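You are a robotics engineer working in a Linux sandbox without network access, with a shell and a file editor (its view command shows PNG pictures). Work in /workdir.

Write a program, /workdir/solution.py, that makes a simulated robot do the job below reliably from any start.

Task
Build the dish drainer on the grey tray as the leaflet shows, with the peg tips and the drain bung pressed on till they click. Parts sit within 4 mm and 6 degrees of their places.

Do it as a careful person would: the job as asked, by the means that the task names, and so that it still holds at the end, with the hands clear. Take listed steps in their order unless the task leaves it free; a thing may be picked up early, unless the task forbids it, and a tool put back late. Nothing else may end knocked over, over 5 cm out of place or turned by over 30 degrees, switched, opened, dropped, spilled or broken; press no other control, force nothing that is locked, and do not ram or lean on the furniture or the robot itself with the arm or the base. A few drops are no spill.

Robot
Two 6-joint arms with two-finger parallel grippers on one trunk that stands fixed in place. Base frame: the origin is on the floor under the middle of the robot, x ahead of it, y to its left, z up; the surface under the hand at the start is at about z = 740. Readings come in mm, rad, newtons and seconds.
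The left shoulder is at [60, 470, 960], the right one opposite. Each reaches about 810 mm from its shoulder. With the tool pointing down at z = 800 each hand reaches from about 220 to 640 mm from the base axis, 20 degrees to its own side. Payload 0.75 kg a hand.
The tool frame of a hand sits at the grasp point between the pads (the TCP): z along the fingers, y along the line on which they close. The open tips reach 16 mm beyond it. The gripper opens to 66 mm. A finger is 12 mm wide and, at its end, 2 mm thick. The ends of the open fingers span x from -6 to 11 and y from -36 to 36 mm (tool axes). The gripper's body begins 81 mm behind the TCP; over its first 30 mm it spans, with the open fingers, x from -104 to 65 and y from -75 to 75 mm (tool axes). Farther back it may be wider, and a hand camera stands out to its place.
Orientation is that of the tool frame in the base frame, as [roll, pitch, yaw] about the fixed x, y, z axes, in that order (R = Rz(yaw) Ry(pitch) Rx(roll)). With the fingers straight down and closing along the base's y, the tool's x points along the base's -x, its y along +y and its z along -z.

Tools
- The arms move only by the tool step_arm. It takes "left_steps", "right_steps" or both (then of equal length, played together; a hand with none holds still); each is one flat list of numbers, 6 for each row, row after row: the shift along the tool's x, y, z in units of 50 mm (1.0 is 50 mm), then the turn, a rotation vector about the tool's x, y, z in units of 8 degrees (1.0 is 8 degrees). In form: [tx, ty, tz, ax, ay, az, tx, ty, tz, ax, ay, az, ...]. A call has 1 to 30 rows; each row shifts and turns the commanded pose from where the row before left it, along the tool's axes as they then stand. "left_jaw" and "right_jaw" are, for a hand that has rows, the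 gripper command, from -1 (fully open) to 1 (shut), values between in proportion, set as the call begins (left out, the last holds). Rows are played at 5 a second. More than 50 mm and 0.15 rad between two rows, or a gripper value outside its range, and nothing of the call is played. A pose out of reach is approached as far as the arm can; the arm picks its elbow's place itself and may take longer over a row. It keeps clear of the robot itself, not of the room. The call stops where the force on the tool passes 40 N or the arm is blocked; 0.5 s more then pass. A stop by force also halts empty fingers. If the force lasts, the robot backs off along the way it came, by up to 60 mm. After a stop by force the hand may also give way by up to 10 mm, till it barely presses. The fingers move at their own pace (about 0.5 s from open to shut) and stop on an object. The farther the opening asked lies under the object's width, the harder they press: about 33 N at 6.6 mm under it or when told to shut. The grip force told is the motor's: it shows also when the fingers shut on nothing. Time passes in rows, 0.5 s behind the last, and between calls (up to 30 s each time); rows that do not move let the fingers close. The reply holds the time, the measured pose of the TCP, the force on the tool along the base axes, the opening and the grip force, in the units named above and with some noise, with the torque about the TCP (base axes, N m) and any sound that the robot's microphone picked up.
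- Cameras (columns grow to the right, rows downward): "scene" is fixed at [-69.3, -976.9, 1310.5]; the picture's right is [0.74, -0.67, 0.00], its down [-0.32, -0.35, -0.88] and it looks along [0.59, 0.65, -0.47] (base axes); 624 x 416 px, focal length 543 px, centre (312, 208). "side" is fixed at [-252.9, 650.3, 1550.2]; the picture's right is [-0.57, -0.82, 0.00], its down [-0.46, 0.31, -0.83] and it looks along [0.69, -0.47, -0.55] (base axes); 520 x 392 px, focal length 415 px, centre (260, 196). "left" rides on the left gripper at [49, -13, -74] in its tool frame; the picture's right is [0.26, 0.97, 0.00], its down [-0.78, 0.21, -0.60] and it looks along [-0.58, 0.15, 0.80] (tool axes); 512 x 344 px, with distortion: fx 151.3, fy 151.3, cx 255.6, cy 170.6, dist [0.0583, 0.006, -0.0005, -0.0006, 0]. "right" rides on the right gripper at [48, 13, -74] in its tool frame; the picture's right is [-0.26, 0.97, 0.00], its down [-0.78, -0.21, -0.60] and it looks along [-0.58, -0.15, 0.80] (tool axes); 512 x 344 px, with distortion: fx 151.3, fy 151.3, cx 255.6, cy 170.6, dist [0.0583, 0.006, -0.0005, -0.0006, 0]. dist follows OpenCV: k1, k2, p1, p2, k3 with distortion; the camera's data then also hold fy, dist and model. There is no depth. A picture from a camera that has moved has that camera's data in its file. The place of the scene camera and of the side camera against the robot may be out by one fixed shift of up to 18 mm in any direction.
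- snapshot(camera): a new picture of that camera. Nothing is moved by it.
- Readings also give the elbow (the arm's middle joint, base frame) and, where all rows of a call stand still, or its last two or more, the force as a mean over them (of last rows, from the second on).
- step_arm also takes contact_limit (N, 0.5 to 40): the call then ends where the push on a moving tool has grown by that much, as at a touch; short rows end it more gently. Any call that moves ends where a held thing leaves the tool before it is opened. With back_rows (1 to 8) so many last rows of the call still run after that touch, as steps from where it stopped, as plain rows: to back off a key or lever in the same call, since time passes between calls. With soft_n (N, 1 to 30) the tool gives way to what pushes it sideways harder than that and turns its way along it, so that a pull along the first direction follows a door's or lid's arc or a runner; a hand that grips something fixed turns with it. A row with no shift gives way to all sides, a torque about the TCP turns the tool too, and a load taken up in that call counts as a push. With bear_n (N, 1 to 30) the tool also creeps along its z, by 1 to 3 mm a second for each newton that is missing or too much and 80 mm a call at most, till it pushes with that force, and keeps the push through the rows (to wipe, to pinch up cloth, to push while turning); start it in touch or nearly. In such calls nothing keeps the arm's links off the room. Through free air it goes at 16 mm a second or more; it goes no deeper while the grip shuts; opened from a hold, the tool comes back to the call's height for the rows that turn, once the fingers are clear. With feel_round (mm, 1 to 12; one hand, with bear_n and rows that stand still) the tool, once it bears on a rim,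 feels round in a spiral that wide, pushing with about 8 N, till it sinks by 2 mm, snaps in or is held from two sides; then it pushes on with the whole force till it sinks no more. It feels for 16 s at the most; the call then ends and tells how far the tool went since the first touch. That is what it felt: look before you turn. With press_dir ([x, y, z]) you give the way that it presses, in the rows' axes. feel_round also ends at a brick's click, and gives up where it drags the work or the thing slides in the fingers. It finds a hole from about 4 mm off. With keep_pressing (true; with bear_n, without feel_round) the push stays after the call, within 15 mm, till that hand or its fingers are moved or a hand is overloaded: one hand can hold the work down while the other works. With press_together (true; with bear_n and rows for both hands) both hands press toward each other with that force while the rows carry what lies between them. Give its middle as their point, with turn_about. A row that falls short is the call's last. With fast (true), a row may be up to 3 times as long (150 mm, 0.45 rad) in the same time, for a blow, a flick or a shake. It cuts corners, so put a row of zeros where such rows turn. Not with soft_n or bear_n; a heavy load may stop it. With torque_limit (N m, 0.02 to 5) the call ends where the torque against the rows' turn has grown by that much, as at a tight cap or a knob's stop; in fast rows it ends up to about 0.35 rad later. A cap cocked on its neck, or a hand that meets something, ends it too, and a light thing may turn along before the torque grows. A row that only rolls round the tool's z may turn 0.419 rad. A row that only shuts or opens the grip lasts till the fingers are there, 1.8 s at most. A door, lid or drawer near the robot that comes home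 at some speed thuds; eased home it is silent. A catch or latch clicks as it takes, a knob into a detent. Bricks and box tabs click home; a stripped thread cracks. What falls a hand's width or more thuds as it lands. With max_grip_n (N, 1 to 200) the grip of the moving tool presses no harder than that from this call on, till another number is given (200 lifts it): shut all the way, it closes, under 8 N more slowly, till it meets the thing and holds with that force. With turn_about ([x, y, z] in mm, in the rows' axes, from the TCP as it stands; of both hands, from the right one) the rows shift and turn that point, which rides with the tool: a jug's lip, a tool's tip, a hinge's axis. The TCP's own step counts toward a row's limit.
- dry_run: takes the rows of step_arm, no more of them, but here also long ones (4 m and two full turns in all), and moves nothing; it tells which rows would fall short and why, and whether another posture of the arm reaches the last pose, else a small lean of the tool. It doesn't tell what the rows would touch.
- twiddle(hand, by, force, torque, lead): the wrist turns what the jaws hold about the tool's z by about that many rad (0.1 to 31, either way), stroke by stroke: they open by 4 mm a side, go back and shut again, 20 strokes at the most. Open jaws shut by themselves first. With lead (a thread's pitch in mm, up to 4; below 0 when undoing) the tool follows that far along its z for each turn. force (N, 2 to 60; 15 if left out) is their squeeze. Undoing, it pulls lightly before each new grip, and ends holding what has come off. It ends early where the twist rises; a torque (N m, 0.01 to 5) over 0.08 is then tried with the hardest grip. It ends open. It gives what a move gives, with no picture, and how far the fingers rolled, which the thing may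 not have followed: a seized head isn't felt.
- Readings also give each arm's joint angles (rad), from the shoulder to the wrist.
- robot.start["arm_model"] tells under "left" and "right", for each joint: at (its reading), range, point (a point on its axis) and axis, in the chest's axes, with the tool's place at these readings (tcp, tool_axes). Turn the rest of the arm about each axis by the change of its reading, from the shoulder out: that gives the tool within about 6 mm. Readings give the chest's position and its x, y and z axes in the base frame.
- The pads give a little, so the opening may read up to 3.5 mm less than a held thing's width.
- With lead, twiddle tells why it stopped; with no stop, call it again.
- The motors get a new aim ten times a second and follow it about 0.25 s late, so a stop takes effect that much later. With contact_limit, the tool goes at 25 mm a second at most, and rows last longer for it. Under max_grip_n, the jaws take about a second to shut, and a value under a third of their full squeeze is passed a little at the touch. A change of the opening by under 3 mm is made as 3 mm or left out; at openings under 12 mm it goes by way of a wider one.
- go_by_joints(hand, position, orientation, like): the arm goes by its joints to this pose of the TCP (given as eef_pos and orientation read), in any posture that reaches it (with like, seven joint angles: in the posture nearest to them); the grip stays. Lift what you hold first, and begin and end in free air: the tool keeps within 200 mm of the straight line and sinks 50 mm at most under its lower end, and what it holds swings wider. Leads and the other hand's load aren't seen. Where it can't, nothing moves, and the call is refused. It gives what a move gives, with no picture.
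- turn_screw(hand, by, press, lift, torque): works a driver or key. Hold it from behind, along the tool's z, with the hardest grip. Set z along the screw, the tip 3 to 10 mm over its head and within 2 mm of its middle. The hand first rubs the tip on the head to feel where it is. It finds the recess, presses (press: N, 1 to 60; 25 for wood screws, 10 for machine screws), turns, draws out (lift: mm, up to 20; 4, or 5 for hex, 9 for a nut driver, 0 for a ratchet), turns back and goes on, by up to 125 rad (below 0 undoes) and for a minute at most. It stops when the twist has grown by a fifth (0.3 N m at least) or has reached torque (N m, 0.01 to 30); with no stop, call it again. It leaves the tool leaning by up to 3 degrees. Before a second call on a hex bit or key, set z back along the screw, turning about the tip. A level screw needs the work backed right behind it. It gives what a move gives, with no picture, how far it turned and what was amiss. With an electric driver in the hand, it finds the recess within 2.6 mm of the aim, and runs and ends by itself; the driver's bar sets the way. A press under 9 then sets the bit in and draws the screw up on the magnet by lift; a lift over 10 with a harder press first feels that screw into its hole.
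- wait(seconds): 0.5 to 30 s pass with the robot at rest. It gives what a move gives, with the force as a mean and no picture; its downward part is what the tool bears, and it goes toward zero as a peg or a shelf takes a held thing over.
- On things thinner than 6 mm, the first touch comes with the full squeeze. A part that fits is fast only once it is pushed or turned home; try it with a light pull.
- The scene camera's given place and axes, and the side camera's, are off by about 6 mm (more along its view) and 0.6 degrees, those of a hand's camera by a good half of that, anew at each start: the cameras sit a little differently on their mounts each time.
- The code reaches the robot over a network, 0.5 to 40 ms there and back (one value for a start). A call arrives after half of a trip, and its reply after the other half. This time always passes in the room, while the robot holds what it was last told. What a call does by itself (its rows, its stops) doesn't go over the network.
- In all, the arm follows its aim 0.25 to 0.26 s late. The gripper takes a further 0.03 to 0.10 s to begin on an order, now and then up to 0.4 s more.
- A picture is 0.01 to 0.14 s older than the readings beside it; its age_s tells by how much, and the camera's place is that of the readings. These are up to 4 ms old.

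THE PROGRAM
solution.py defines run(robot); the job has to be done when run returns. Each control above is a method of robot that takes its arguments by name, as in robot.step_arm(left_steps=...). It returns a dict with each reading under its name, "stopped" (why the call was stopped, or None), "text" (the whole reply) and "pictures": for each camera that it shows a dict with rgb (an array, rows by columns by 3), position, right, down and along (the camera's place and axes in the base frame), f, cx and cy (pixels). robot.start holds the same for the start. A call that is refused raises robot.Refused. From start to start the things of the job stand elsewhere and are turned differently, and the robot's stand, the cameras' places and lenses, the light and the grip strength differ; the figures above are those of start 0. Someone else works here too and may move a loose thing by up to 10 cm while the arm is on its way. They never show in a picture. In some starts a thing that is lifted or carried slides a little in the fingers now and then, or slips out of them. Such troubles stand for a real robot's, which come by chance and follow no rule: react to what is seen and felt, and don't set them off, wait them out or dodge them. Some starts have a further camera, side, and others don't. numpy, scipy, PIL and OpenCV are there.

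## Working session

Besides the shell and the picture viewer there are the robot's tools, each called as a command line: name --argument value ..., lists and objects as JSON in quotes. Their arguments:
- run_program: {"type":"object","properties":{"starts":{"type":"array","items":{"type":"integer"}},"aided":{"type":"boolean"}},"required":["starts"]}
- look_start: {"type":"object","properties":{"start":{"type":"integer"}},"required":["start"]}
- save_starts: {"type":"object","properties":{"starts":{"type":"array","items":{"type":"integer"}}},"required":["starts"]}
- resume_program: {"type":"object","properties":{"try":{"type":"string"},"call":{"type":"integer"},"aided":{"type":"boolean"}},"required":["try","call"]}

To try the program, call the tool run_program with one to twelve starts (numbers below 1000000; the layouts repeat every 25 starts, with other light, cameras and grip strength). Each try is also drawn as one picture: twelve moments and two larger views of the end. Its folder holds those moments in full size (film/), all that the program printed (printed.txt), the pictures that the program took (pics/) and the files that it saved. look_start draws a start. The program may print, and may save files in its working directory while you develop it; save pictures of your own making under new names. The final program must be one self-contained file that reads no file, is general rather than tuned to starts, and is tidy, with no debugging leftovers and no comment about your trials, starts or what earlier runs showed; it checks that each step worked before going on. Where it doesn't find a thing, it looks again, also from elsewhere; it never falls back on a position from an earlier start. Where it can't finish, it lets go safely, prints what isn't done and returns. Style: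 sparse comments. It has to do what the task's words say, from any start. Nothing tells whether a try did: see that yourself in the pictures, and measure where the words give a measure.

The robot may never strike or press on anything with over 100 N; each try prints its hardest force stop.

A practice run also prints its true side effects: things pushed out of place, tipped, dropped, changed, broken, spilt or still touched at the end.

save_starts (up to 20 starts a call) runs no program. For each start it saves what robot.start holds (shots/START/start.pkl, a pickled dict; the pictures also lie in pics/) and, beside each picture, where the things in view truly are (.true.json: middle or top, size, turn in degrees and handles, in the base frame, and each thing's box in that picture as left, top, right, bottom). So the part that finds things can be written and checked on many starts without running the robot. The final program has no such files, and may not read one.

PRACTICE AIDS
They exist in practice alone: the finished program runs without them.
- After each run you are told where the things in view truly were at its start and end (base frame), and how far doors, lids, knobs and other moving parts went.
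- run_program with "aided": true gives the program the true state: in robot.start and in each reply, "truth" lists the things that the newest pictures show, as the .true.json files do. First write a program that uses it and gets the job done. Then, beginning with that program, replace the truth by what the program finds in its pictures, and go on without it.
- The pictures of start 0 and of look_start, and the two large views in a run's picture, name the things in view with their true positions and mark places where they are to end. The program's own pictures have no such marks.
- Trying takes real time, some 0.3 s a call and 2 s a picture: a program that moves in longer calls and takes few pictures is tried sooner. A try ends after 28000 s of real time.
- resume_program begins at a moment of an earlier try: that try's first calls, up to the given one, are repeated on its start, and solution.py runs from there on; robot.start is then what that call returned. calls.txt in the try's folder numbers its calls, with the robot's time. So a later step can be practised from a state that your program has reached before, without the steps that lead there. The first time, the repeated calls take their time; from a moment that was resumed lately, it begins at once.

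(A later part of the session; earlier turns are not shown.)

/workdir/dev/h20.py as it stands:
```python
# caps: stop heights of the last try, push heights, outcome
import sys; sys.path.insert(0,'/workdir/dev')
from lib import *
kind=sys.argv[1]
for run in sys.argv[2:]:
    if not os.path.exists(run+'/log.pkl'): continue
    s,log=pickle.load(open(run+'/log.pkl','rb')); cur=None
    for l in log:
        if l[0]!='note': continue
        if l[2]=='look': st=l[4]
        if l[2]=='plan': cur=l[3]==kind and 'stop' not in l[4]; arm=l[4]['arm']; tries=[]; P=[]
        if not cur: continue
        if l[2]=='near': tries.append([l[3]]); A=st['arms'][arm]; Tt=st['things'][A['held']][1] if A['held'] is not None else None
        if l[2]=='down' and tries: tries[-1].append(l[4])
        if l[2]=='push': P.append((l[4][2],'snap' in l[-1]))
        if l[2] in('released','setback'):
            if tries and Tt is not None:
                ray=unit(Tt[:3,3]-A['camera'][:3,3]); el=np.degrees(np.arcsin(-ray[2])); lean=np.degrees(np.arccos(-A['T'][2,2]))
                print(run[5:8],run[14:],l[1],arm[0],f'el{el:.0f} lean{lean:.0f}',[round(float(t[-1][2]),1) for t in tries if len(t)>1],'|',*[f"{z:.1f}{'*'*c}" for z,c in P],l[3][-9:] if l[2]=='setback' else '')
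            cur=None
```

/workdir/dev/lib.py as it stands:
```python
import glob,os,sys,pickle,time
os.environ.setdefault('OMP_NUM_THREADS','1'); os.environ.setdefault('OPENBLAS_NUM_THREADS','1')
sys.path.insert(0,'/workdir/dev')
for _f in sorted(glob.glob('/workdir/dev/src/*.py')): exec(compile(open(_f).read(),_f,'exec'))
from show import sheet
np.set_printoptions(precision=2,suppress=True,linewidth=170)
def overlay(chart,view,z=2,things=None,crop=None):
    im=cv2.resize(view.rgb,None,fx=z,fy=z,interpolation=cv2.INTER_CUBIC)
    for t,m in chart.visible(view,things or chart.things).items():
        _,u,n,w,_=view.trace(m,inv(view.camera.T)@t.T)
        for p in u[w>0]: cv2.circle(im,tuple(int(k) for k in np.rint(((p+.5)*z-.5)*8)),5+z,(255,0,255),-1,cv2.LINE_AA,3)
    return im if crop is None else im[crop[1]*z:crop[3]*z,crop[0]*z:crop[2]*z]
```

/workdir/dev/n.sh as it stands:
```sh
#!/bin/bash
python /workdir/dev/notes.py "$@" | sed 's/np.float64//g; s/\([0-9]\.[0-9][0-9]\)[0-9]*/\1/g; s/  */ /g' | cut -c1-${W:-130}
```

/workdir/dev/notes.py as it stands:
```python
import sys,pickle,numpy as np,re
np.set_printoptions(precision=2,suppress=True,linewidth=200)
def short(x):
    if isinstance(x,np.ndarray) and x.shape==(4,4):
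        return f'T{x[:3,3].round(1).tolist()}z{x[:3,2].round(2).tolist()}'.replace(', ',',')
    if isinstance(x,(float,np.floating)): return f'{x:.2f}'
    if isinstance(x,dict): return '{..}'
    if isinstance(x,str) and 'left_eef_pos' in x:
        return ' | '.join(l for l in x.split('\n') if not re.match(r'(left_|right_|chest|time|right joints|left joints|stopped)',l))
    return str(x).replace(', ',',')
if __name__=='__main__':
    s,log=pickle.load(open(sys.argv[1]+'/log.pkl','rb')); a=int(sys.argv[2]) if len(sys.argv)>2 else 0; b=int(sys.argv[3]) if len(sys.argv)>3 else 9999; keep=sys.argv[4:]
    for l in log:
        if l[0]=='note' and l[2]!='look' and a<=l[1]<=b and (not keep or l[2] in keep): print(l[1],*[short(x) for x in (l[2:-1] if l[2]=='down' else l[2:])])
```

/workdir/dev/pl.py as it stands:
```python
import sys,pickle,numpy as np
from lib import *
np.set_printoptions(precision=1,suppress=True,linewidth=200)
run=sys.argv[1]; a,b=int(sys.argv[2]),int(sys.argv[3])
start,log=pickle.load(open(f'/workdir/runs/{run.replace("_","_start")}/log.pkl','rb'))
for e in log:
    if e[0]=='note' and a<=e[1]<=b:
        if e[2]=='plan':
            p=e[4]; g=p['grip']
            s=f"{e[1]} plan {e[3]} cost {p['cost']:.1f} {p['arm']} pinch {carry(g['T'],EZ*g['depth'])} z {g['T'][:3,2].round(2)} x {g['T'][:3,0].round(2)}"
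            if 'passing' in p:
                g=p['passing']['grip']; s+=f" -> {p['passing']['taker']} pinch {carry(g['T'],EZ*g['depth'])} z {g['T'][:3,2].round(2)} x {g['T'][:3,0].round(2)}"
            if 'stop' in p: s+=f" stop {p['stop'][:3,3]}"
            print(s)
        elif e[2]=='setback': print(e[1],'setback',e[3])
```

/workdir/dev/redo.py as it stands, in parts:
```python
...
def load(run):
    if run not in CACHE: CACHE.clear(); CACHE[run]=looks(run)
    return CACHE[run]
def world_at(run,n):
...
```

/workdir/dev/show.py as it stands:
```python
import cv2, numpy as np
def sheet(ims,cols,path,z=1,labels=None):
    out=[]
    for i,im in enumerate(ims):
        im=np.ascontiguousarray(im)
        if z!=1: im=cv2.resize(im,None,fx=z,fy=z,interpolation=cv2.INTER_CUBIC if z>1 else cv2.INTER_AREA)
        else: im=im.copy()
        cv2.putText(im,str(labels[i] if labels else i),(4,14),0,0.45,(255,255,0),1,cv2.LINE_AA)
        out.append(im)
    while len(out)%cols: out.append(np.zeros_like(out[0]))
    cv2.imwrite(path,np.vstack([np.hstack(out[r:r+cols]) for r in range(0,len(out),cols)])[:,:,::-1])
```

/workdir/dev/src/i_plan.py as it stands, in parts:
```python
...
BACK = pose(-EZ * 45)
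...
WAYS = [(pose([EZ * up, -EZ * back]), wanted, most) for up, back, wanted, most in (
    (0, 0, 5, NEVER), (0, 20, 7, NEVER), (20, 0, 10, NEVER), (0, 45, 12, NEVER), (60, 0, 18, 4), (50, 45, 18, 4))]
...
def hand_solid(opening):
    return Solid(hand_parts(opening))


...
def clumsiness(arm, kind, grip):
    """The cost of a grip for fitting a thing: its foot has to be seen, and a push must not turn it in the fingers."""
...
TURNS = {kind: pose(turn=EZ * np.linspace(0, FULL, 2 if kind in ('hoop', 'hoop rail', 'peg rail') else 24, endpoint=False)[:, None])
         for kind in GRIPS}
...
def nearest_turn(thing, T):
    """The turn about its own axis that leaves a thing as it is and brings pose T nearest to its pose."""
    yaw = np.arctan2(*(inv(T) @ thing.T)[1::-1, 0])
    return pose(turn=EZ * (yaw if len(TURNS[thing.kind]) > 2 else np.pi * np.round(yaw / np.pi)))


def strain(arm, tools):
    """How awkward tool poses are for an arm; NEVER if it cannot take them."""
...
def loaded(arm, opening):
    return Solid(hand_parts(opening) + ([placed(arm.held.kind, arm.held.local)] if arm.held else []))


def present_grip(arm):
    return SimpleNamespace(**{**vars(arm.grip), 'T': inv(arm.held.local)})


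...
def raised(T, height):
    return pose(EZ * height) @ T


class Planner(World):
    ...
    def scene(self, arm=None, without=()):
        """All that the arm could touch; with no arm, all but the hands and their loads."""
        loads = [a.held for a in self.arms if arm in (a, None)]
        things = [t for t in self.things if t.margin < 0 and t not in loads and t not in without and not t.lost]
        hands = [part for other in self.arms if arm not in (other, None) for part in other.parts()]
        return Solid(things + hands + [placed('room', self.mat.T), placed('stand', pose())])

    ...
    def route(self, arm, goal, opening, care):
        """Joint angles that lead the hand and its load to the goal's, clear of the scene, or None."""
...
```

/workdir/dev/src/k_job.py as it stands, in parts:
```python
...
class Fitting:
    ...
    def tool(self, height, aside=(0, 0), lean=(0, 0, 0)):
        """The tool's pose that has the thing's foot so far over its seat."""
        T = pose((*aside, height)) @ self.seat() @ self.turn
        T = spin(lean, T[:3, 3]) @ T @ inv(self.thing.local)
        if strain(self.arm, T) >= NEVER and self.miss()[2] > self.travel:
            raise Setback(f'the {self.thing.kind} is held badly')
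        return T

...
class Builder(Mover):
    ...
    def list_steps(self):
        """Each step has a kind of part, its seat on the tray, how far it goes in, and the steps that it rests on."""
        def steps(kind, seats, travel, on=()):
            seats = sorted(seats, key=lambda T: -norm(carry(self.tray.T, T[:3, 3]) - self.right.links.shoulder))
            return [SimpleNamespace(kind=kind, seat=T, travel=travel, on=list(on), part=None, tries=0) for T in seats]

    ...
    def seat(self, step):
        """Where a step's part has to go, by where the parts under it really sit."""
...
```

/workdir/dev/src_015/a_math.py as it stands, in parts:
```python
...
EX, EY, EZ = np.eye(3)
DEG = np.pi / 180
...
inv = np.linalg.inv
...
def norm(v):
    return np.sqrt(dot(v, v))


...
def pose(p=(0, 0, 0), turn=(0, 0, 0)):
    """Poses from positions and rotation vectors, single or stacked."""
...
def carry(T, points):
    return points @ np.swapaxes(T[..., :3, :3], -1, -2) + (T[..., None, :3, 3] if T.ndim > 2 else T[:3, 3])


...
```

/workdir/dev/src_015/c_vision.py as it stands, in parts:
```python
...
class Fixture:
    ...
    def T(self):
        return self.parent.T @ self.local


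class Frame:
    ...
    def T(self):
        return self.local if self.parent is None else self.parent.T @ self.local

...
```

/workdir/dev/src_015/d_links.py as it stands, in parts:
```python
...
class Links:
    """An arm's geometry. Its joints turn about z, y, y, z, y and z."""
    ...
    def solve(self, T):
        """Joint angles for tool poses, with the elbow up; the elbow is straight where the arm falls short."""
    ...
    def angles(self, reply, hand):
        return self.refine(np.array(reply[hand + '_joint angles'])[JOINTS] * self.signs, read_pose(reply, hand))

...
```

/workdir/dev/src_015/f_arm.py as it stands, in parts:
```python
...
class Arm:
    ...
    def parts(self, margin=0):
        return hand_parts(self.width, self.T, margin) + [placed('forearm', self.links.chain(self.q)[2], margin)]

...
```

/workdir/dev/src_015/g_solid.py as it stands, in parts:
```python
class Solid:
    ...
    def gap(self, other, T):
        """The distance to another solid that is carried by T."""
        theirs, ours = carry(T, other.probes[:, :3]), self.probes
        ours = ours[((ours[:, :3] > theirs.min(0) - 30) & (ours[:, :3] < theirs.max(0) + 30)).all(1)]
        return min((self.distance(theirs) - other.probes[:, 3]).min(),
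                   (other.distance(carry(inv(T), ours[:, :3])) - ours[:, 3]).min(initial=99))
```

View /workdir/dev/v/a.png

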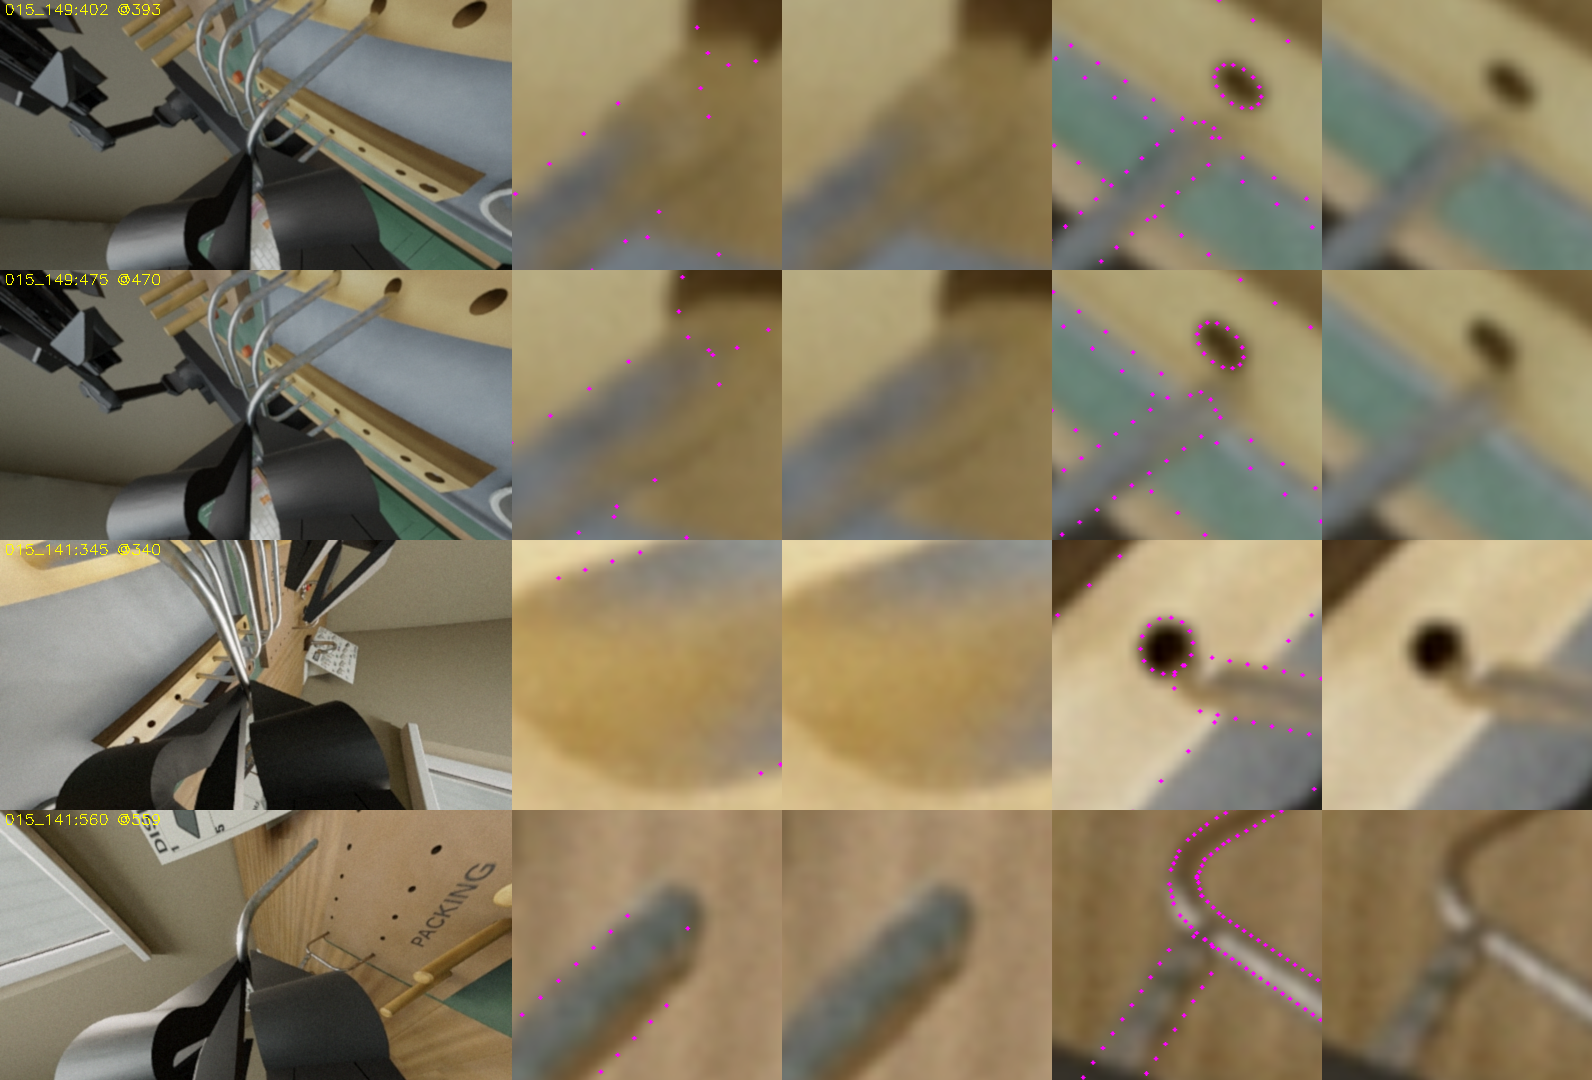

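```bash
cd /workdir; cat > dev/h22.py <<'E'
# hoop fits by planned grip: camera place, tries, result, estimated miss once in
import sys; sys.path.insert(0,'/workdir/dev')
from lib import *
import collections
rows=[]
for run in sys.argv[1:]:
    s,log=pickle.load(open(run+'/log.pkl','rb')); cur=None; LK={h:Links(s,h) for h in('left','right')}
    for l in log:
        if l[0]=='call' and 'left_width' in l[4]: rep=l[4]
        if l[0]!='note': continue
        if l[2]=='look': st=l[4]
        if l[2]=='plan': cur=l[3]=='hoop' and 'passing' not in l[4]; arm=l[4]['arm']; tries=[]; g=l[4]['grip']; first=None
        if l[2]=='near' and cur: tries.append([])
        if l[2]=='down' and cur and tries:
            A=st['arms'][arm]; T=LK[arm].tool(LK[arm].angles(rep,arm)+A['bias'])@inv(A['T'])@st['things'][A['held']][1]
            cam=(inv(T)@A['camera'])[:3,3]; f=np.sign(cam[0]); T=T@pose(turn=EZ*np.pi*(f<0)); cam=cam*[f,f,1]
            if first is None: first=cam; G=inv(T)@LK[arm].tool(LK[arm].angles(rep,arm)+A['bias'])
            holes=np.vstack([carry(t[1],np.array([(x,0,22.) for x in range(-85,86,34)])) for t in st['things'] if t[0]=='hoop rail'])
            feet=carry(T,np.array([(48,0,0.),(-48,0,0)])); e=np.array([(p-holes[np.argmin(norm(holes[:,:2]-p[:2]))])@T[:3,:3] for p in feet])
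            tries[-1].append((l[4][2],e*[1,-np.sign(cam[1]),1]))
        if l[2] in('released','setback') and cur:
            if tries and tries[-1]:
                k=[x for x in tries[-1] if x[0]<16]
                pinch=carry(G,EZ*g['depth']); lean=np.arctan2(-G[0,2],-G[2,2])/DEG; roll=np.arcsin(abs(G[2,1]))/DEG
                rows.append((abs(first[1])/first[2],f"{run[5:8]}_{run.split('start')[1]:>3}:{l[1]:<4} {arm[0]} cam {first.round(0)} pinch x{pinch[0]:4.0f} z{pinch[2]:3.0f} lean{lean:4.0f} roll{roll:3.0f} tries {len(tries)} {l[2][:3]} "+(f"x{k[0][1][:,0].mean():5.1f} y{k[0][1][0,1]:5.1f}{k[0][1][1,1]:5.1f}" if k else '')))
            cur=None
for s,r in sorted(rows): print(f'{s:.2f}',r)
E
python dev/h22.py runs/014_start* runs/015_start* | sed 's/  */ /g'
```

```text
0.07 014_121:240 l cam [ 64. -12. 162.] pinch x 1 z 89 lean 16 roll 19 tries 1 rel x -0.7 y -0.7 -1.0
0.08 014_121:203 l cam [ 63. -13. 162.] pinch x 0 z 88 lean 16 roll 20 tries 1 rel x -0.1 y -1.6 -1.4
0.09 014_108:242 l cam [ 78. -15. 165.] pinch x 1 z 89 lean 18 roll 21 tries 1 rel x -0.8 y 0.3 0.2
0.12 014_108:350 r cam [ 95. -17. 141.] pinch x 18 z 88 lean 29 roll 0 tries 8 set 
0.13 014_103:319 l cam [ 99. -18. 141.] pinch x 19 z 87 lean 38 roll 40 tries 8 rel x -2.7 y 0.7 0.8
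0.13 014_108:599 r cam [ 96. -19. 144.] pinch x 18 z 91 lean 29 roll 0 tries 4 rel x -1.2 y 0.3 0.3
0.14 015_141:794 r cam [ 32. 21. 149.] pinch x 50 z 54 lean 14 roll 0 tries 1 rel x -0.3 y -0.7 -0.7
0.15 015_138:404 r cam [ 98. 18. 124.] pinch x 1 z 89 lean 63 roll 60 tries 1 rel x 1.0 y 0.8 0.9
0.15 015_138:486 r cam [ 99. 18. 123.] pinch x 2 z 89 lean 63 roll 60 tries 1 rel x 0.4 y 0.1 0.4
0.16 014_118:392 r cam [ 77. 22. 139.] pinch x -1 z 87 lean 37 roll 39 tries 1 rel x -0.8 y 0.6 0.5
0.20 015_145:402 r cam [108. -26. 132.] pinch x 20 z 87 lean 32 roll 20 tries 1 rel x -0.6 y 0.1 0.2
0.20 014_123:667 r cam [ 66. 30. 154.] pinch x 0 z 87 lean 20 roll 40 tries 1 rel x 0.5 y 0.6 0.8
0.20 015_141:262 r cam [ 48. 31. 155.] pinch x -18 z 89 lean 20 roll 41 tries 1 rel x 0.2 y 0.7 0.9
0.20 015_141:297 r cam [ 47. 31. 156.] pinch x -18 z 89 lean 20 roll 41 tries 1 rel x -0.1 y 0.9 0.5
0.20 015_136:443 r cam [104. -27. 133.] pinch x 18 z 88 lean 31 roll 21 tries 3 rel x -0.2 y -1.3 -1.8
0.20 014_121:394 r cam [ 68. 31. 154.] pinch x -1 z 87 lean 20 roll 40 tries 1 rel x 1.9 y -1.2 -0.6
0.20 014_123:617 r cam [ 66. 30. 151.] pinch x -0 z 86 lean 19 roll 41 tries 1 rel x 0.0 y 0.4 0.4
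0.20 015_136:282 r cam [106. -27. 134.] pinch x 20 z 85 lean 32 roll 20 tries 1 rel x -0.5 y -0.6 -0.2
0.21 015_146:296 r cam [ 47. 31. 153.] pinch x -18 z 87 lean 20 roll 40 tries 1 rel x 0.1 y 0.9 0.8
0.21 014_121:289 r cam [ 69. 32. 153.] pinch x -1 z 88 lean 20 roll 40 tries 1 rel x 0.7 y 0.1 0.4
0.21 014_123:562 r cam [ 68. 31. 151.] pinch x 1 z 87 lean 20 roll 41 tries 1 rel x 0.6 y 0.5 0.4
0.21 015_146:244 r cam [ 89. -17. 81.] pinch x -2 z 89 lean 74 roll 20 tries 2 rel x -0.2 y -0.8 -0.8
0.21 014_110:915 r cam [ 47. 31. 152.] pinch x -18 z 86 lean 19 roll 40 tries 1 rel x 1.0 y 0.4 0.1
0.21 015_136:336 r cam [106. -27. 133.] pinch x 20 z 89 lean 33 roll 22 tries 1 rel x -0.8 y -1.5 -1.9
0.21 015_141:224 r cam [ 46. 32. 157.] pinch x -20 z 90 lean 19 roll 40 tries 1 rel x 1.1 y 1.6 1.0
0.21 014_123:507 r cam [ 66. 31. 150.] pinch x 1 z 87 lean 19 roll 40 tries 2 rel x 0.5 y 0.3 0.8
0.21 014_121:342 r cam [ 69. 32. 153.] pinch x 0 z 87 lean 20 roll 40 tries 1 rel x 0.5 y 0.7 1.0
0.21 015_145:349 r cam [108. -27. 130.] pinch x 19 z 89 lean 34 roll 22 tries 2 rel x -0.5 y -0.5 -0.3
0.21 015_125:291 r cam [ 52. 34. 160.] pinch x -20 z 91 lean 20 roll 40 tries 1 rel x 1.6 y 0.7 0.6
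0.21 014_103:579 r cam [ 56. 32. 150.] pinch x -16 z 89 lean 25 roll 40 tries 5 rel x 0.7 y -1.6 -1.7
0.22 015_149:275 r cam [ 51. 34. 158.] pinch x -20 z 90 lean 19 roll 39 tries 1 rel x 1.3 y 0.6 0.4
0.22 014_106:287 r cam [105. -29. 134.] pinch x 22 z 89 lean 28 roll 19 tries 4 rel x -2.6 y -0.6 -0.6
0.22 015_125:251 r cam [ 54. 35. 160.] pinch x -20 z 91 lean 19 roll 40 tries 1 rel x 1.6 y 1.4 1.7
0.22 015_143:429 r cam [ 45. 34. 154.] pinch x -18 z 86 lean 19 roll 40 tries 1 rel x 0.2 y -0.0 -0.1
0.22 015_145:493 r cam [108. -29. 130.] pinch x 18 z 88 lean 32 roll 23 tries 4 rel x -1.7 y -0.4 -0.6
0.22 015_131:646 l cam [ 64. 33. 148.] pinch x 1 z 87 lean 16 roll 20 tries 5 rel x 0.5 y -0.7 -0.7
0.22 014_110:345 r cam [ 65. 34. 152.] pinch x -0 z 87 lean 19 roll 41 tries 1 rel x 0.9 y 0.9 1.1
0.22 015_131:725 l cam [ 64. 34. 150.] pinch x 2 z 87 lean 16 roll 21 tries 1 rel x -0.1 y 0.2 0.4
0.22 015_145:248 r cam [ 55. 34. 151.] pinch x -18 z 88 lean 19 roll 41 tries 4 rel x -1.7 y 0.5 0.5
0.23 015_149:311 r cam [ 53. 35. 157.] pinch x -19 z 89 lean 20 roll 41 tries 1 rel x 0.8 y -0.2 -0.0
0.23 014_108:211 l cam [ 36. 39. 170.] pinch x -19 z 85 lean 1 roll 20 tries 1 rel x -0.0 y -1.2 -0.8
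0.23 014_110:863 r cam [ 29. -38. 166.] pinch x -17 z 86 lean 1 roll 20 tries 1 rel x 0.8 y 0.2 -0.3
0.23 015_131:687 l cam [ 64. 34. 150.] pinch x 1 z 87 lean 16 roll 21 tries 1 rel x -0.2 y 0.2 0.4
0.23 015_149:353 r cam [ 53. 36. 159.] pinch x -19 z 91 lean 19 roll 41 tries 1 rel x 0.8 y 0.3 0.7
0.23 015_135:375 r cam [ 52. 36. 156.] pinch x -19 z 89 lean 20 roll 39 tries 5 rel x 0.5 y -0.2 -0.1
0.23 015_125:345 r cam [102. -31. 134.] pinch x 18 z 88 lean 31 roll 21 tries 1 rel x 1.7 y -0.7 -1.2
0.23 015_135:875 r cam [ 49. 35. 153.] pinch x -21 z 85 lean 17 roll 45 tries 1 rel x 1.2 y 1.7 2.0
0.23 015_136:600 r cam [ 34. -40. 170.] pinch x -16 z 88 lean -0 roll 20 tries 1 rel x -0.3 y 0.2 -0.5
0.23 015_135:297 r cam [ 49. 37. 158.] pinch x -21 z 90 lean 19 roll 41 tries 1 rel x 1.3 y 0.3 0.6
0.23 014_110:409 r cam [ 65. 36. 152.] pinch x -0 z 87 lean 20 roll 42 tries 1 rel x 0.4 y 0.4 0.4
0.24 015_145:186 r cam [ 54. 36. 151.] pinch x -19 z 87 lean 19 roll 42 tries 1 rel x -0.5 y -0.6 -0.3
0.24 015_141:187 r cam [ 28. -39. 165.] pinch x -18 z 89 lean 0 roll 18 tries 1 rel x 0.2 y 0.2 0.3
0.24 014_118:184 r cam [ 45. 36. 150.] pinch x -18 z 88 lean 22 roll 41 tries 2 rel x 0.6 y 0.6 0.7
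0.24 014_106:213 r cam [104. -30. 127.] pinch x 19 z 88 lean 32 roll 22 tries 2 rel x -0.9 y -0.5 -1.1
0.24 015_143:186 r cam [ 44. 37. 154.] pinch x -19 z 88 lean 20 roll 42 tries 1 rel x 0.8 y 0.2 0.5
0.24 015_143:224 r cam [ 43. 37. 154.] pinch x -19 z 89 lean 20 roll 42 tries 1 rel x 0.7 y 0.5 0.4
0.24 014_110:377 r cam [ 65. 37. 154.] pinch x 0 z 89 lean 20 roll 42 tries 1 rel x 0.5 y 0.7 0.9
0.24 014_118:261 r cam [ 47. 36. 149.] pinch x -19 z 89 lean 25 roll 44 tries 5 rel x 0.2 y -0.5 -0.4
0.24 014_103:218 r cam [ 49. 38. 156.] pinch x -18 z 87 lean 19 roll 40 tries 1 set x 0.4 y 0.5 0.0
0.24 014_112:254 r cam [ 33. -43. 178.] pinch x -21 z 88 lean 0 roll 21 tries 1 rel x -0.1 y 0.2 0.1
0.24 014_112:286 r cam [ 56. 39. 160.] pinch x -18 z 87 lean 19 roll 40 tries 1 rel x 1.1 y -0.4 0.2
0.25 014_118:488 r cam [ 40. 38. 154.] pinch x -22 z 89 lean 20 roll 43 tries 5 rel x -0.5 y -0.4 -0.5
0.25 014_112:318 r cam [ 75. 40. 159.] pinch x -0 z 88 lean 19 roll 40 tries 1 rel x 0.3 y 1.1 0.4
0.25 014_112:222 r cam [ 26. -46. 182.] pinch x -22 z 90 lean -4 roll 21 tries 1 rel x 0.8 y 0.5 0.1
0.25 014_103:351 r cam [ 49. 39. 156.] pinch x -18 z 87 lean 20 roll 41 tries 1 rel x 0.6 y 0.6 0.5
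0.26 015_135:415 r cam [ 50. 41. 155.] pinch x -19 z 90 lean 20 roll 44 tries 1 rel x 0.6 y 0.5 0.3
0.26 014_108:743 r cam [ 80. -39. 148.] pinch x 16 z 87 lean 17 roll 22 tries 1 rel x 0.6 y 1.5 1.5
0.27 015_138:350 r cam [ 99. -21. 78.] pinch x -4 z 88 lean 75 roll 21 tries 1 rel x -0.6 y -0.4 0.1
0.27 014_103:381 r cam [ 67. 42. 156.] pinch x -0 z 90 lean 20 roll 43 tries 1 rel x 0.9 y -0.8 -0.4
0.27 014_112:350 r cam [ 74. 44. 160.] pinch x -0 z 90 lean 19 roll 42 tries 1 rel x 0.3 y -0.4 -0.6
0.27 014_108:687 r cam [ 82. -41. 151.] pinch x 19 z 86 lean 15 roll 22 tries 1 rel x 0.7 y 2.6 2.6
0.28 014_108:525 r cam [ 26. -44. 159.] pinch x -18 z 88 lean 0 roll 22 tries 3 rel x 0.8 y -0.7 -0.8
0.28 015_138:539 r cam [103. -22. 78.] pinch x 2 z 88 lean 75 roll 19 tries 1 rel x -0.6 y 0.0 -0.7
0.29 015_138:589 r cam [102. -23. 77.] pinch x 0 z 89 lean 75 roll 20 tries 1 rel x -1.0 y 0.2 0.4
0.29 015_131:496 r cam [115. -22. 74.] pinch x 22 z 89 lean 76 roll 18 tries 2 rel x -0.8 y 1.2 1.5
0.31 015_131:566 r cam [ 96. -24. 77.] pinch x 3 z 89 lean 76 roll 19 tries 2 rel x -1.2 y 0.4 0.3
0.33 014_112:414 r cam [106. -42. 128.] pinch x 18 z 88 lean 37 roll 40 tries 1 rel x -0.1 y 0.5 0.5
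0.34 015_136:635 l cam [108. 42. 124.] pinch x 18 z 90 lean 38 roll 41 tries 1 rel x 0.7 y 0.2 0.2
0.34 015_141:878 r cam [ 46. 48. 141.] pinch x -20 z 89 lean 28 roll 60 tries 4 rel x 0.1 y 2.4 2.1
0.34 014_110:463 r cam [ 47. 47. 137.] pinch x -19 z 86 lean 28 roll 59 tries 1 rel x 0.8 y -0.0 -0.1
0.35 015_149:976 r cam [104. -42. 122.] pinch x 18 z 90 lean 36 roll 40 tries 5 rel x 0.3 y 2.0 1.6
0.36 014_110:593 r cam [ 50. 52. 143.] pinch x -18 z 90 lean 33 roll 60 tries 8 set 
0.37 014_118:343 r cam [ 45. 51. 137.] pinch x -18 z 86 lean 29 roll 60 tries 1 rel x 0.1 y 1.0 1.0
0.37 015_143:369 r cam [ 45. 51. 139.] pinch x -20 z 88 lean 30 roll 61 tries 1 rel x 0.2 y 0.5 0.6
0.37 015_143:315 r cam [ 43. 51. 138.] pinch x -21 z 87 lean 27 roll 60 tries 1 rel x 1.1 y 0.0 -0.3
0.38 015_143:260 r cam [ 45. 53. 140.] pinch x -19 z 88 lean 29 roll 60 tries 1 rel x 0.7 y 0.7 0.5
0.38 015_141:413 r cam [ 43. 54. 143.] pinch x -21 z 90 lean 26 roll 61 tries 8 set 
0.38 015_135:497 r cam [ 97. -43. 113.] pinch x 15 z 87 lean 45 roll 58 tries 1 set x -1.2 y 0.8 0.8
0.39 014_103:489 r cam [ 49. 54. 140.] pinch x -18 z 88 lean 28 roll 60 tries 1 rel x 1.2 y -0.4 -0.6
0.39 014_106:500 l cam [ 81. 51. 131.] pinch x 18 z 86 lean 18 roll 40 tries 8 set 
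0.39 014_110:804 r cam [ 85. -53. 134.] pinch x 19 z 86 lean 18 roll 40 tries 8 set 
0.40 014_106:376 l cam [ 82. 52. 131.] pinch x 18 z 87 lean 18 roll 40 tries 8 set 
0.40 014_106:628 l cam [ 81. 52. 131.] pinch x 19 z 87 lean 19 roll 40 tries 6 rel x -0.5 y 1.8 2.0
0.40 014_106:680 l cam [ 81. 52. 131.] pinch x 19 z 87 lean 18 roll 40 tries 4 rel x -0.0 y 2.0 2.2
0.41 014_103:436 r cam [ 45. 58. 142.] pinch x -20 z 89 lean 26 roll 59 tries 1 rel x 1.0 y -0.4 -0.1
0.41 014_123:444 r cam [ 28. 60. 148.] pinch x -18 z 87 lean -5 roll 57 tries 1 rel x 0.4 y 0.8 0.6
0.41 015_135:822 r cam [ 96. -44. 106.] pinch x 15 z 87 lean 51 roll 60 tries 1 rel x 0.4 y 0.8 0.9
0.41 015_136:516 r cam [ 34. -62. 149.] pinch x -18 z 87 lean -0 roll 40 tries 2 rel x 0.4 y -0.7 -0.5
0.42 014_123:205 r cam [ 30. 62. 148.] pinch x -18 z 87 lean 3 roll 59 tries 1 rel x 1.4 y 0.1 0.3
0.42 015_135:545 r cam [ 99. -43. 103.] pinch x 14 z 87 lean 51 roll 59 tries 3 rel x 3.0 y 0.4 0.5
0.42 014_118:294 r cam [ 43. 60. 142.] pinch x -18 z 90 lean 29 roll 62 tries 1 rel x 1.6 y 0.4 0.9
0.42 015_135:794 r cam [ 97. -46. 110.] pinch x 15 z 87 lean 46 roll 59 tries 2 set x -0.6 y 1.8 1.8
0.42 014_110:679 r cam [ 49. 56. 133.] pinch x -18 z 89 lean 37 roll 67 tries 8 set 
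0.43 015_135:642 r cam [ 98. -46. 108.] pinch x 16 z 87 lean 47 roll 59 tries 2 set x -4.1 y 0.7 0.2
0.43 014_106:417 r cam [ 16. -67. 156.] pinch x -14 z 88 lean -18 roll 39 tries 1 rel x -0.4 y -1.1 -0.8
0.43 014_106:543 r cam [ 16. -67. 157.] pinch x -15 z 88 lean -19 roll 39 tries 1 rel x 0.1 y -0.4 -0.5
0.44 015_141:638 r cam [ 86. -56. 128.] pinch x 19 z 87 lean 20 roll 40 tries 8 set 
0.44 014_121:690 r cam [105. -45. 103.] pinch x 19 z 87 lean 50 roll 61 tries 6 rel x -1.6 y -0.7 -0.8
0.44 015_141:520 r cam [ 47. 59. 134.] pinch x -21 z 89 lean 37 roll 67 tries 8 set 
0.44 014_123:317 r cam [ 29. 65. 147.] pinch x -17 z 89 lean 0 roll 60 tries 8 set 
0.45 014_121:503 r cam [102. -45. 100.] pinch x 19 z 86 lean 48 roll 59 tries 8 set 
0.45 014_123:383 r cam [ 36. 63. 140.] pinch x -16 z 88 lean 6 roll 63 tries 8 set 
0.46 015_145:284 r cam [ 16. -74. 159.] pinch x -15 z 90 lean -21 roll 43 tries 1 rel x -0.9 y -0.2 -0.7
0.47 015_149:880 r cam [104. -49. 103.] pinch x 18 z 88 lean 47 roll 60 tries 8 rel x 0.1 y 1.7 1.7
0.47 015_131:431 r cam [ 25. -66. 140.] pinch x -19 z 83 lean -4 roll 41 tries 4 rel x -0.6 y 1.0 0.8
0.48 015_149:746 r cam [102. -51. 105.] pinch x 17 z 88 lean 48 roll 60 tries 8 rel x 0.2 y 2.2 2.1
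0.48 014_121:583 r cam [ 99. -50. 102.] pinch x 20 z 85 lean 43 roll 61 tries 8 set 
0.50 015_125:563 r cam [104. -51. 102.] pinch x 19 z 87 lean 46 roll 58 tries 5 rel x 1.8 y 1.0 1.0
0.50 015_141:729 r cam [ 87. -59. 117.] pinch x 19 z 87 lean 25 roll 50 tries 8 set 
0.51 015_149:476 r cam [101. -53. 105.] pinch x 18 z 88 lean 43 roll 56 tries 8 set 
0.52 015_125:469 r cam [101. -53. 101.] pinch x 17 z 88 lean 47 roll 60 tries 8 rel x 1.1 y 2.0 1.8
0.54 015_125:647 r cam [102. -57. 105.] pinch x 17 z 88 lean 45 roll 59 tries 4 rel x -0.8 y 1.7 1.0
0.55 015_149:561 r cam [ 98. -57. 102.] pinch x 17 z 87 lean 46 roll 65 tries 8 set 
```

```bash
cd /workdir/dev; cat > t30.py <<'E'
from redo import *
np.set_printoptions(precision=2,suppress=True,linewidth=200)
for run,n,k in (('015_start138',618,5),('015_start138',435,2),('015_start146',338,5),('015_start146',326,5)):
    w=world_at('/workdir/runs/'+run,n); arm=w.right; t=arm.held
    p=[l for l in w.log if l[0]=='note' and l[2]=='plan' and l[1]<=n][-1][4]
    arm.grip=SimpleNamespace(**p['grip']); w.steps=w.list_steps()
    for s in w.steps[:3]: s.part=min(w.parts(s.kind),key=lambda r:norm(r.T[:3,3]-(w.tray.T@s.seat)[:3,3]))
    hoops=[s for s in w.steps if s.kind=='hoop']
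    s=next(s for s in hoops if min(norm(h.T[:3,3]-w.seat(s)[:3,3]) for h in w.parts('hoop') if h is not t)>8)
    g=present_grip(arm); T=w.seat(s); print(run,n,'hoop',[h is s for h in hoops].index(True),'clumsy',clumsiness(arm,'hoop',g),T[:3,3])
    for tool in T@TURNS['hoop']@g.T:
        print('  strain',[strain(arm,x).round(1) for x in (tool,tool@BACK,raised(tool,34))],arm.links.solve(tool),norm(tool[:3,3]-tool[:3,2]*200-arm.links.shoulder).round(),'gaps',[w.scene(without=[t]).gap(hand_solid(g.opening),way[0]@tool@way[1]).round(1) for way,_,_ in WAYS])
    print(arm.links.low,arm.links.high)
E
python t30.py
```

```text
015_start138 618 hoop 5 clumsy 30.549072783327116 [ 317.12 -226.45  755.42]
  strain [np.float64(1000.0), np.float64(1.3), np.float64(1.3)] [ 0.56  0.02  2.52  1.35  0.28 -2.41] 242.0 gaps [np.float32(11.5), np.float32(18.7), np.float32(13.9), np.float32(29.6), np.float32(43.8), np.float32(66.5)]
  strain [np.float64(0.2), np.float64(0.3), np.float64(0.2)] [ 0.86  0.62  1.5  -0.12  1.61  2.33] 482.0 gaps [np.float32(5.4), np.float32(12.2), np.float32(15.1), np.float32(21.4), np.float32(40.9), np.float32(61.1)]
[-3.05 -1.82  0.03 -1.9   0.2  -3.05] [3.05 1.22 2.7  1.9  2.2  3.05]
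015_start138 435 hoop 2 clumsy 17.321795431011164 [ 419.03 -223.06  755.39]
  strain [np.float64(0.3), np.float64(0.4), np.float64(0.2)] [ 0.21  0.87  1.38  0.95  1.71 -1.22] 503.0 gaps [np.float32(-8.7), np.float32(-7.3), np.float32(3.5), np.float32(1.1), np.float32(31.3), np.float32(38.7)]
  strain [np.float64(0.5), np.float64(0.6), np.float64(0.7)] [ 1.04  0.75  1.65 -1.11  1.5  -2.66] 453.0 gaps [np.float32(12.8), np.float32(17.2), np.float32(21.0), np.float32(33.4), np.float32(36.3), np.float32(59.6)]
[-3.05 -1.82  0.03 -1.9   0.2  -3.05] [3.05 1.22 2.7  1.9  2.2  3.05]
015_start146 338 hoop 2 clumsy 24.693915503578225 [444.55 -99.9  756.97]
  strain [np.float64(1000.0), np.float64(1.4), np.float64(1.3)] [ 0.64  0.49  1.83  1.25  0.28 -0.37] 414.0 gaps [np.float32(12.6), np.float32(19.8), np.float32(16.6), np.float32(42.9), np.float32(42.3), np.float32(68.0)]
  strain [np.float64(1000.0), np.float64(1000.0), np.float64(1000.0)] [ 0.84  1.33  0.2  -0.18  2.37 -2.26] 660.0 gaps [np.float32(-4.6), np.float32(1.7), np.float32(10.1), np.float32(10.4), np.float32(39.7), np.float32(55.0)]
[-3.05 -1.82  0.03 -1.9   0.2  -3.05] [3.05 1.22 2.7  1.9  2.2  3.05]
015_start146 326 hoop 2 clumsy 1.3570161453829268 [ 444.92 -100.26  756.86]
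  strain [np.float64(1.3), np.float64(1.1), np.float64(1.0)] [ 0.63  0.48  1.83  1.22  0.33 -0.36] 414.0 gaps [np.float32(14.2), np.float32(29.5), np.float32(19.0), np.float32(46.2), np.float32(44.3), np.float32(72.1)]
  strain [np.float64(1000.0), np.float64(1000.0), np.float64(1000.0)] [ 0.85  1.32  0.2  -0.22  2.36 -2.29] 662.0 gaps [np.float32(-3.7), np.float32(3.6), np.float32(12.1), np.float32(11.6), np.float32(41.1), np.float32(58.2)]
[-3.05 -1.82  0.03 -1.9   0.2  -3.05] [3.05 1.22 2.7  1.9  2.2  3.05]
```

```bash
cd /workdir/dev; cat > t31.py <<'E'
from redo import *
np.set_printoptions(precision=2,suppress=True,linewidth=200)
run,n='015_start146',348
w=world_at('/workdir/runs/'+run,n); giver,taker=w.right,w.left; t=giver.held
p=[l for l in w.log if l[0]=='note' and l[2]=='plan' and l[1]<=n][-1][4]
giver.grip=SimpleNamespace(**p['grip']); ps=SimpleNamespace(**p['passing']); ps.grip=SimpleNamespace(**ps.grip)
relative = nearest_turn(t, giver.T @ inv(giver.grip.T)).T @ giver.grip.T @ inv(ps.giving) @ ps.taking
T=t.T@relative@BACK
print('giver',giver.T[:3,3],giver.T[:3,2],'taker',taker.T[:3,3],taker.T[:3,2],'goal',T[:3,3],T[:3,2],strain(taker,T),taker.q,taker.links.solve(T),taker.width)
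sc=w.scene(taker)
for o in (66,19): print(o,sc.gap(loaded(taker,o),T),sc.gap(loaded(taker,o),taker.T))
print([[l[1],l[2]] for l in w.log if l[0]!='note' and 338<l[1]<360])
for o in (66,19): print(o,[w.route(taker,taker.links.solve(T),o,c) is not None for c in (1,.4,.1)])
E
python t31.py
```

```text
giver [327.58 -64.13 963.66] [-0.04  0.45 -0.89] taker [255.49 -73.78 930.86] [ 0.91 -0.   -0.42] goal [357.29  -3.78 971.23] [-0.09 -0.61 -0.79] 0.10261047943891607 [-1.54  0.83  1.09  1.17  1.4  -1.88] [-0.84  0.44  1.38 -0.62  0.95 -1.26] 65.8
66 9.891232 35.177017
19 9.891232 35.177017
[[339, 'go_by_joints'], [340, 'go_by_joints'], [341, 'step_arm'], [342, 'go_by_joints'], [343, 'step_arm'], [344, 'step_arm'], [345, 'snapshot'], [346, 'step_arm'], [347, 'step_arm'], [348, 'snapshot'], [349, 'go_by_joints'], [350, 'go_by_joints'], [351, 'step_arm'], [352, 'step_arm'], [353, 'step_arm'], [354, 'snapshot'], [355, 'step_arm'], [356, 'step_arm'], [357, 'snapshot'], [358, 'go_by_joints'], [359, 'go_by_joints']]
66 [False, False, False]
19 [False, False, False]
```

```bash
cd /workdir; W=170 dev/n.sh runs/015_start143 700 1000 plan side near push stuck seated released rechecked setback find; python dev/h20.py bung runs/015_start* | cut -c1-220
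```

```text
700 push 6 [-0.71 0.47 5.62] [-0.2 -0.6 7.4] 18.40 
701 push 10 [-1.12 0.27 3.89] [ 0.4 0.4 13.3] 18.40 
702 push 14 [-1.72 -0.1 -0.33] [ 1.2 1.1 13.1] 18.40 heard: snap
706 released tip [ 0.02 0.01 -0. ] 0.66 53.79 True
706 plan bung {..}
724 side 3.47 [260 12 230 260 65] 3.97
735 near [0. 0.] [ 0.17 0.02 10.8 ] 0.81
742 near [0. 0.] [-0.01 -0.19 10.58] 0.83
749 near [ 1.51 -0.53] [ 1.79 -0.54 11.13] 0.85
758 near [-1.51 0.53] [-1.25 0.49 10.91] 0.84
770 near [1.21 1.04] [ 1.25 0.77 11.44] 0.84
777 near [-1.21 -1.04] [-1.37 -1.33 11.19] 0.81
786 near [ 0.3 -1.57] [ 0.44 -1.76 11.03] 0.82
795 near [-0.3 1.57] [-0.51 1.84 11.32] 0.83
796 setback the bung did not go in
800 plan bung {..}
801 setback the bung slipped out
809 find bung 24 0.56 T[590.6,-360.7,767.3]z[0.6,0.76,-0.24] 3
813 find bung 24 0.91 T[604.0,-356.4,766.3]z[-0.86,0.03,-0.51] 2
813 plan bung {..}
832 near [0. 0.] [ 0.93 -0.6 2.48] 0.79
836 setback the bung is not where it was
844 find bung 24 0.72 T[488.2,-547.5,768.2]z[0.09,0.85,-0.53] 3
848 find bung 24 0.75 T[488.0,-547.4,768.3]z[0.11,0.84,-0.53] 2
848 plan bung {..}
865 near [0. 0.] [0.47 0.27 2.09] 0.81
869 setback the bung is not where it was
877 find bung 24 0.73 T[487.0,-546.9,768.3]z[0.08,0.85,-0.52] 3
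881 find bung 24 0.74 T[486.9,-547.0,768.4]z[0.1,0.85,-0.52] 2
881 plan bung {..}
898 near [0. 0.] [-0.2 -0.02 1.97] 0.87
902 setback the bung is not where it was
910 find bung 24 0.72 T[492.1,-553.8,768.2]z[0.06,0.85,-0.52] 3
914 find bung 24 0.86 T[492.1,-553.9,768.3]z[0.07,0.85,-0.53] 2
914 plan bung {..}
931 near [0. 0.] [0.64 0.05 2.45] 0.79
935 setback the bung is not where it was
943 find bung 24 0.75 T[490.2,-547.7,768.3]z[0.22,0.82,-0.53] 3
947 find bung 24 0.74 T[490.2,-547.7,768.3]z[0.21,0.82,-0.53] 2
947 plan bung {..}
964 near [0. 0.] [-1.02 0.9 1.68] 0.82
968 setback the bung is not where it was
015 125 928 r el65 lean2 [8.1, 6.9] | 6.2 5.1 4.3 0.7* 
015 131 1117 r el64 lean2 [6.5] | 5.9 4.2 2.5 -0.0* 
015 136 974 r el74 lean14 [7.4, 6.1] | 5.4 3.7 -0.5* 
015 141 1155 r el64 lean1 [7.3, 7.0] | 6.7 5.5 4.6 1.6* 
015 143 796 r el80 lean18 [9.1, 8.7, 8.6, 7.7, 9.7, 10.4, 11.6, 11.9] | not go in
015 145 809 r el65 lean2 [8.6, 6.0] | 5.0 4.3 0.8* 
```

```bash
cd /workdir; cat dev/z9.py; python dev/z9.py 015_143:735 015_143:758 015_143:795; cd dev; python pl.py 015_143 700 1000
```

```text
# z9.py RUN:n ... : own look and witness look at/before call n, cropped round the held thing
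import sys; sys.path.insert(0,'/workdir/dev')
from ov import *
rows=[]
for a in sys.argv[1:]:
    r,n=a.split(':'); n=int(n); s,log,L=looks(glob.glob('runs/'+r.replace('_','_start'))[0])
    ks=sorted(k for k in L if k<=n); st=L[ks[-1]][2]; holder=[h for h in st['arms'] if st['arms'][h]['held'] is not None][0]
    kw=max(k for k in ks if L[k][1]!=holder); ko=max(k for k in ks if L[k][1]==holder and k<kw+2); im=[]
    for k,dots in ((ko,1),(kw,1),(kw,0)):
        pic,hand,st,_=L[k]; t=st['things'][st['arms'][holder]['held']]; v=View(decode(pic),SimpleNamespace(T=st['arms'][hand]['camera']))
        u=v.project(carry(inv(v.camera.T)@t[1],SHAPES[t[0]].marks[:,:3])).clip(0,(511,343)); lo,hi=u.min(0),u.max(0); R=int(min(max(hi-lo)*.5+float(os.environ.get('M',12)),170)); c=np.clip((lo+hi)/2,R,(512-R,344-R)).astype(int)
        z=max(1,int(np.ceil(230/R))); x=cv2.resize(draw(pic,hand,st,z,(c[0]-R,c[1]-R,c[0]+R,c[1]+R),dots),(460,460),interpolation=cv2.INTER_AREA)
        cv2.putText(x,f'{r[4:]}@{k} m{t[2]:.2f}',(4,14),0,.5,(255,255,0),1); im.append(x)
    rows.append(np.hstack(im))
cv2.imwrite('dev/v/a.png',np.vstack(rows)[...,::-1])
706 plan bung cost 0.3 right pinch [ 0.   0.  17.5] z [ 0.  0. -1.] x [-1.  0. -0.]
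796 setback the bung did not go in
800 plan bung cost 5.9 right pinch [ 0.5  0.2 23.6] z [-0.3 -0.  -0.9] x [-0.9  0.   0.3] stop [ 486.3 -546.6  752. ]
801 setback the bung slipped out
813 plan bung cost 36.0 right pinch [0. 0. 7.] z [-0.9  0.   0.5] x [0.5 0.  0.9] stop [ 484.4 -557.   764. ]
836 setback the bung is not where it was
848 plan bung cost 35.4 right pinch [0. 0. 7.] z [-0.9  0.   0.5] x [0.5 0.  0.9] stop [ 484.4 -557.   764. ]
869 setback the bung is not where it was
881 plan bung cost 33.0 right pinch [0. 0. 7.] z [0.9 0.  0.5] x [ 0.5  0.  -0.9] stop [ 484.4 -557.   764.1]
902 setback the bung is not where it was
914 plan bung cost 36.0 right pinch [0. 0. 7.] z [-0.9  0.   0.5] x [0.5 0.  0.9] stop [ 484.4 -557.   764.1]
935 setback the bung is not where it was
947 plan bung cost 32.3 right pinch [0. 0. 7.] z [-0.9  0.   0.5] x [0.5 0.  0.9] stop [ 484.4 -557.   764.1]
968 setback the bung is not where it was
```

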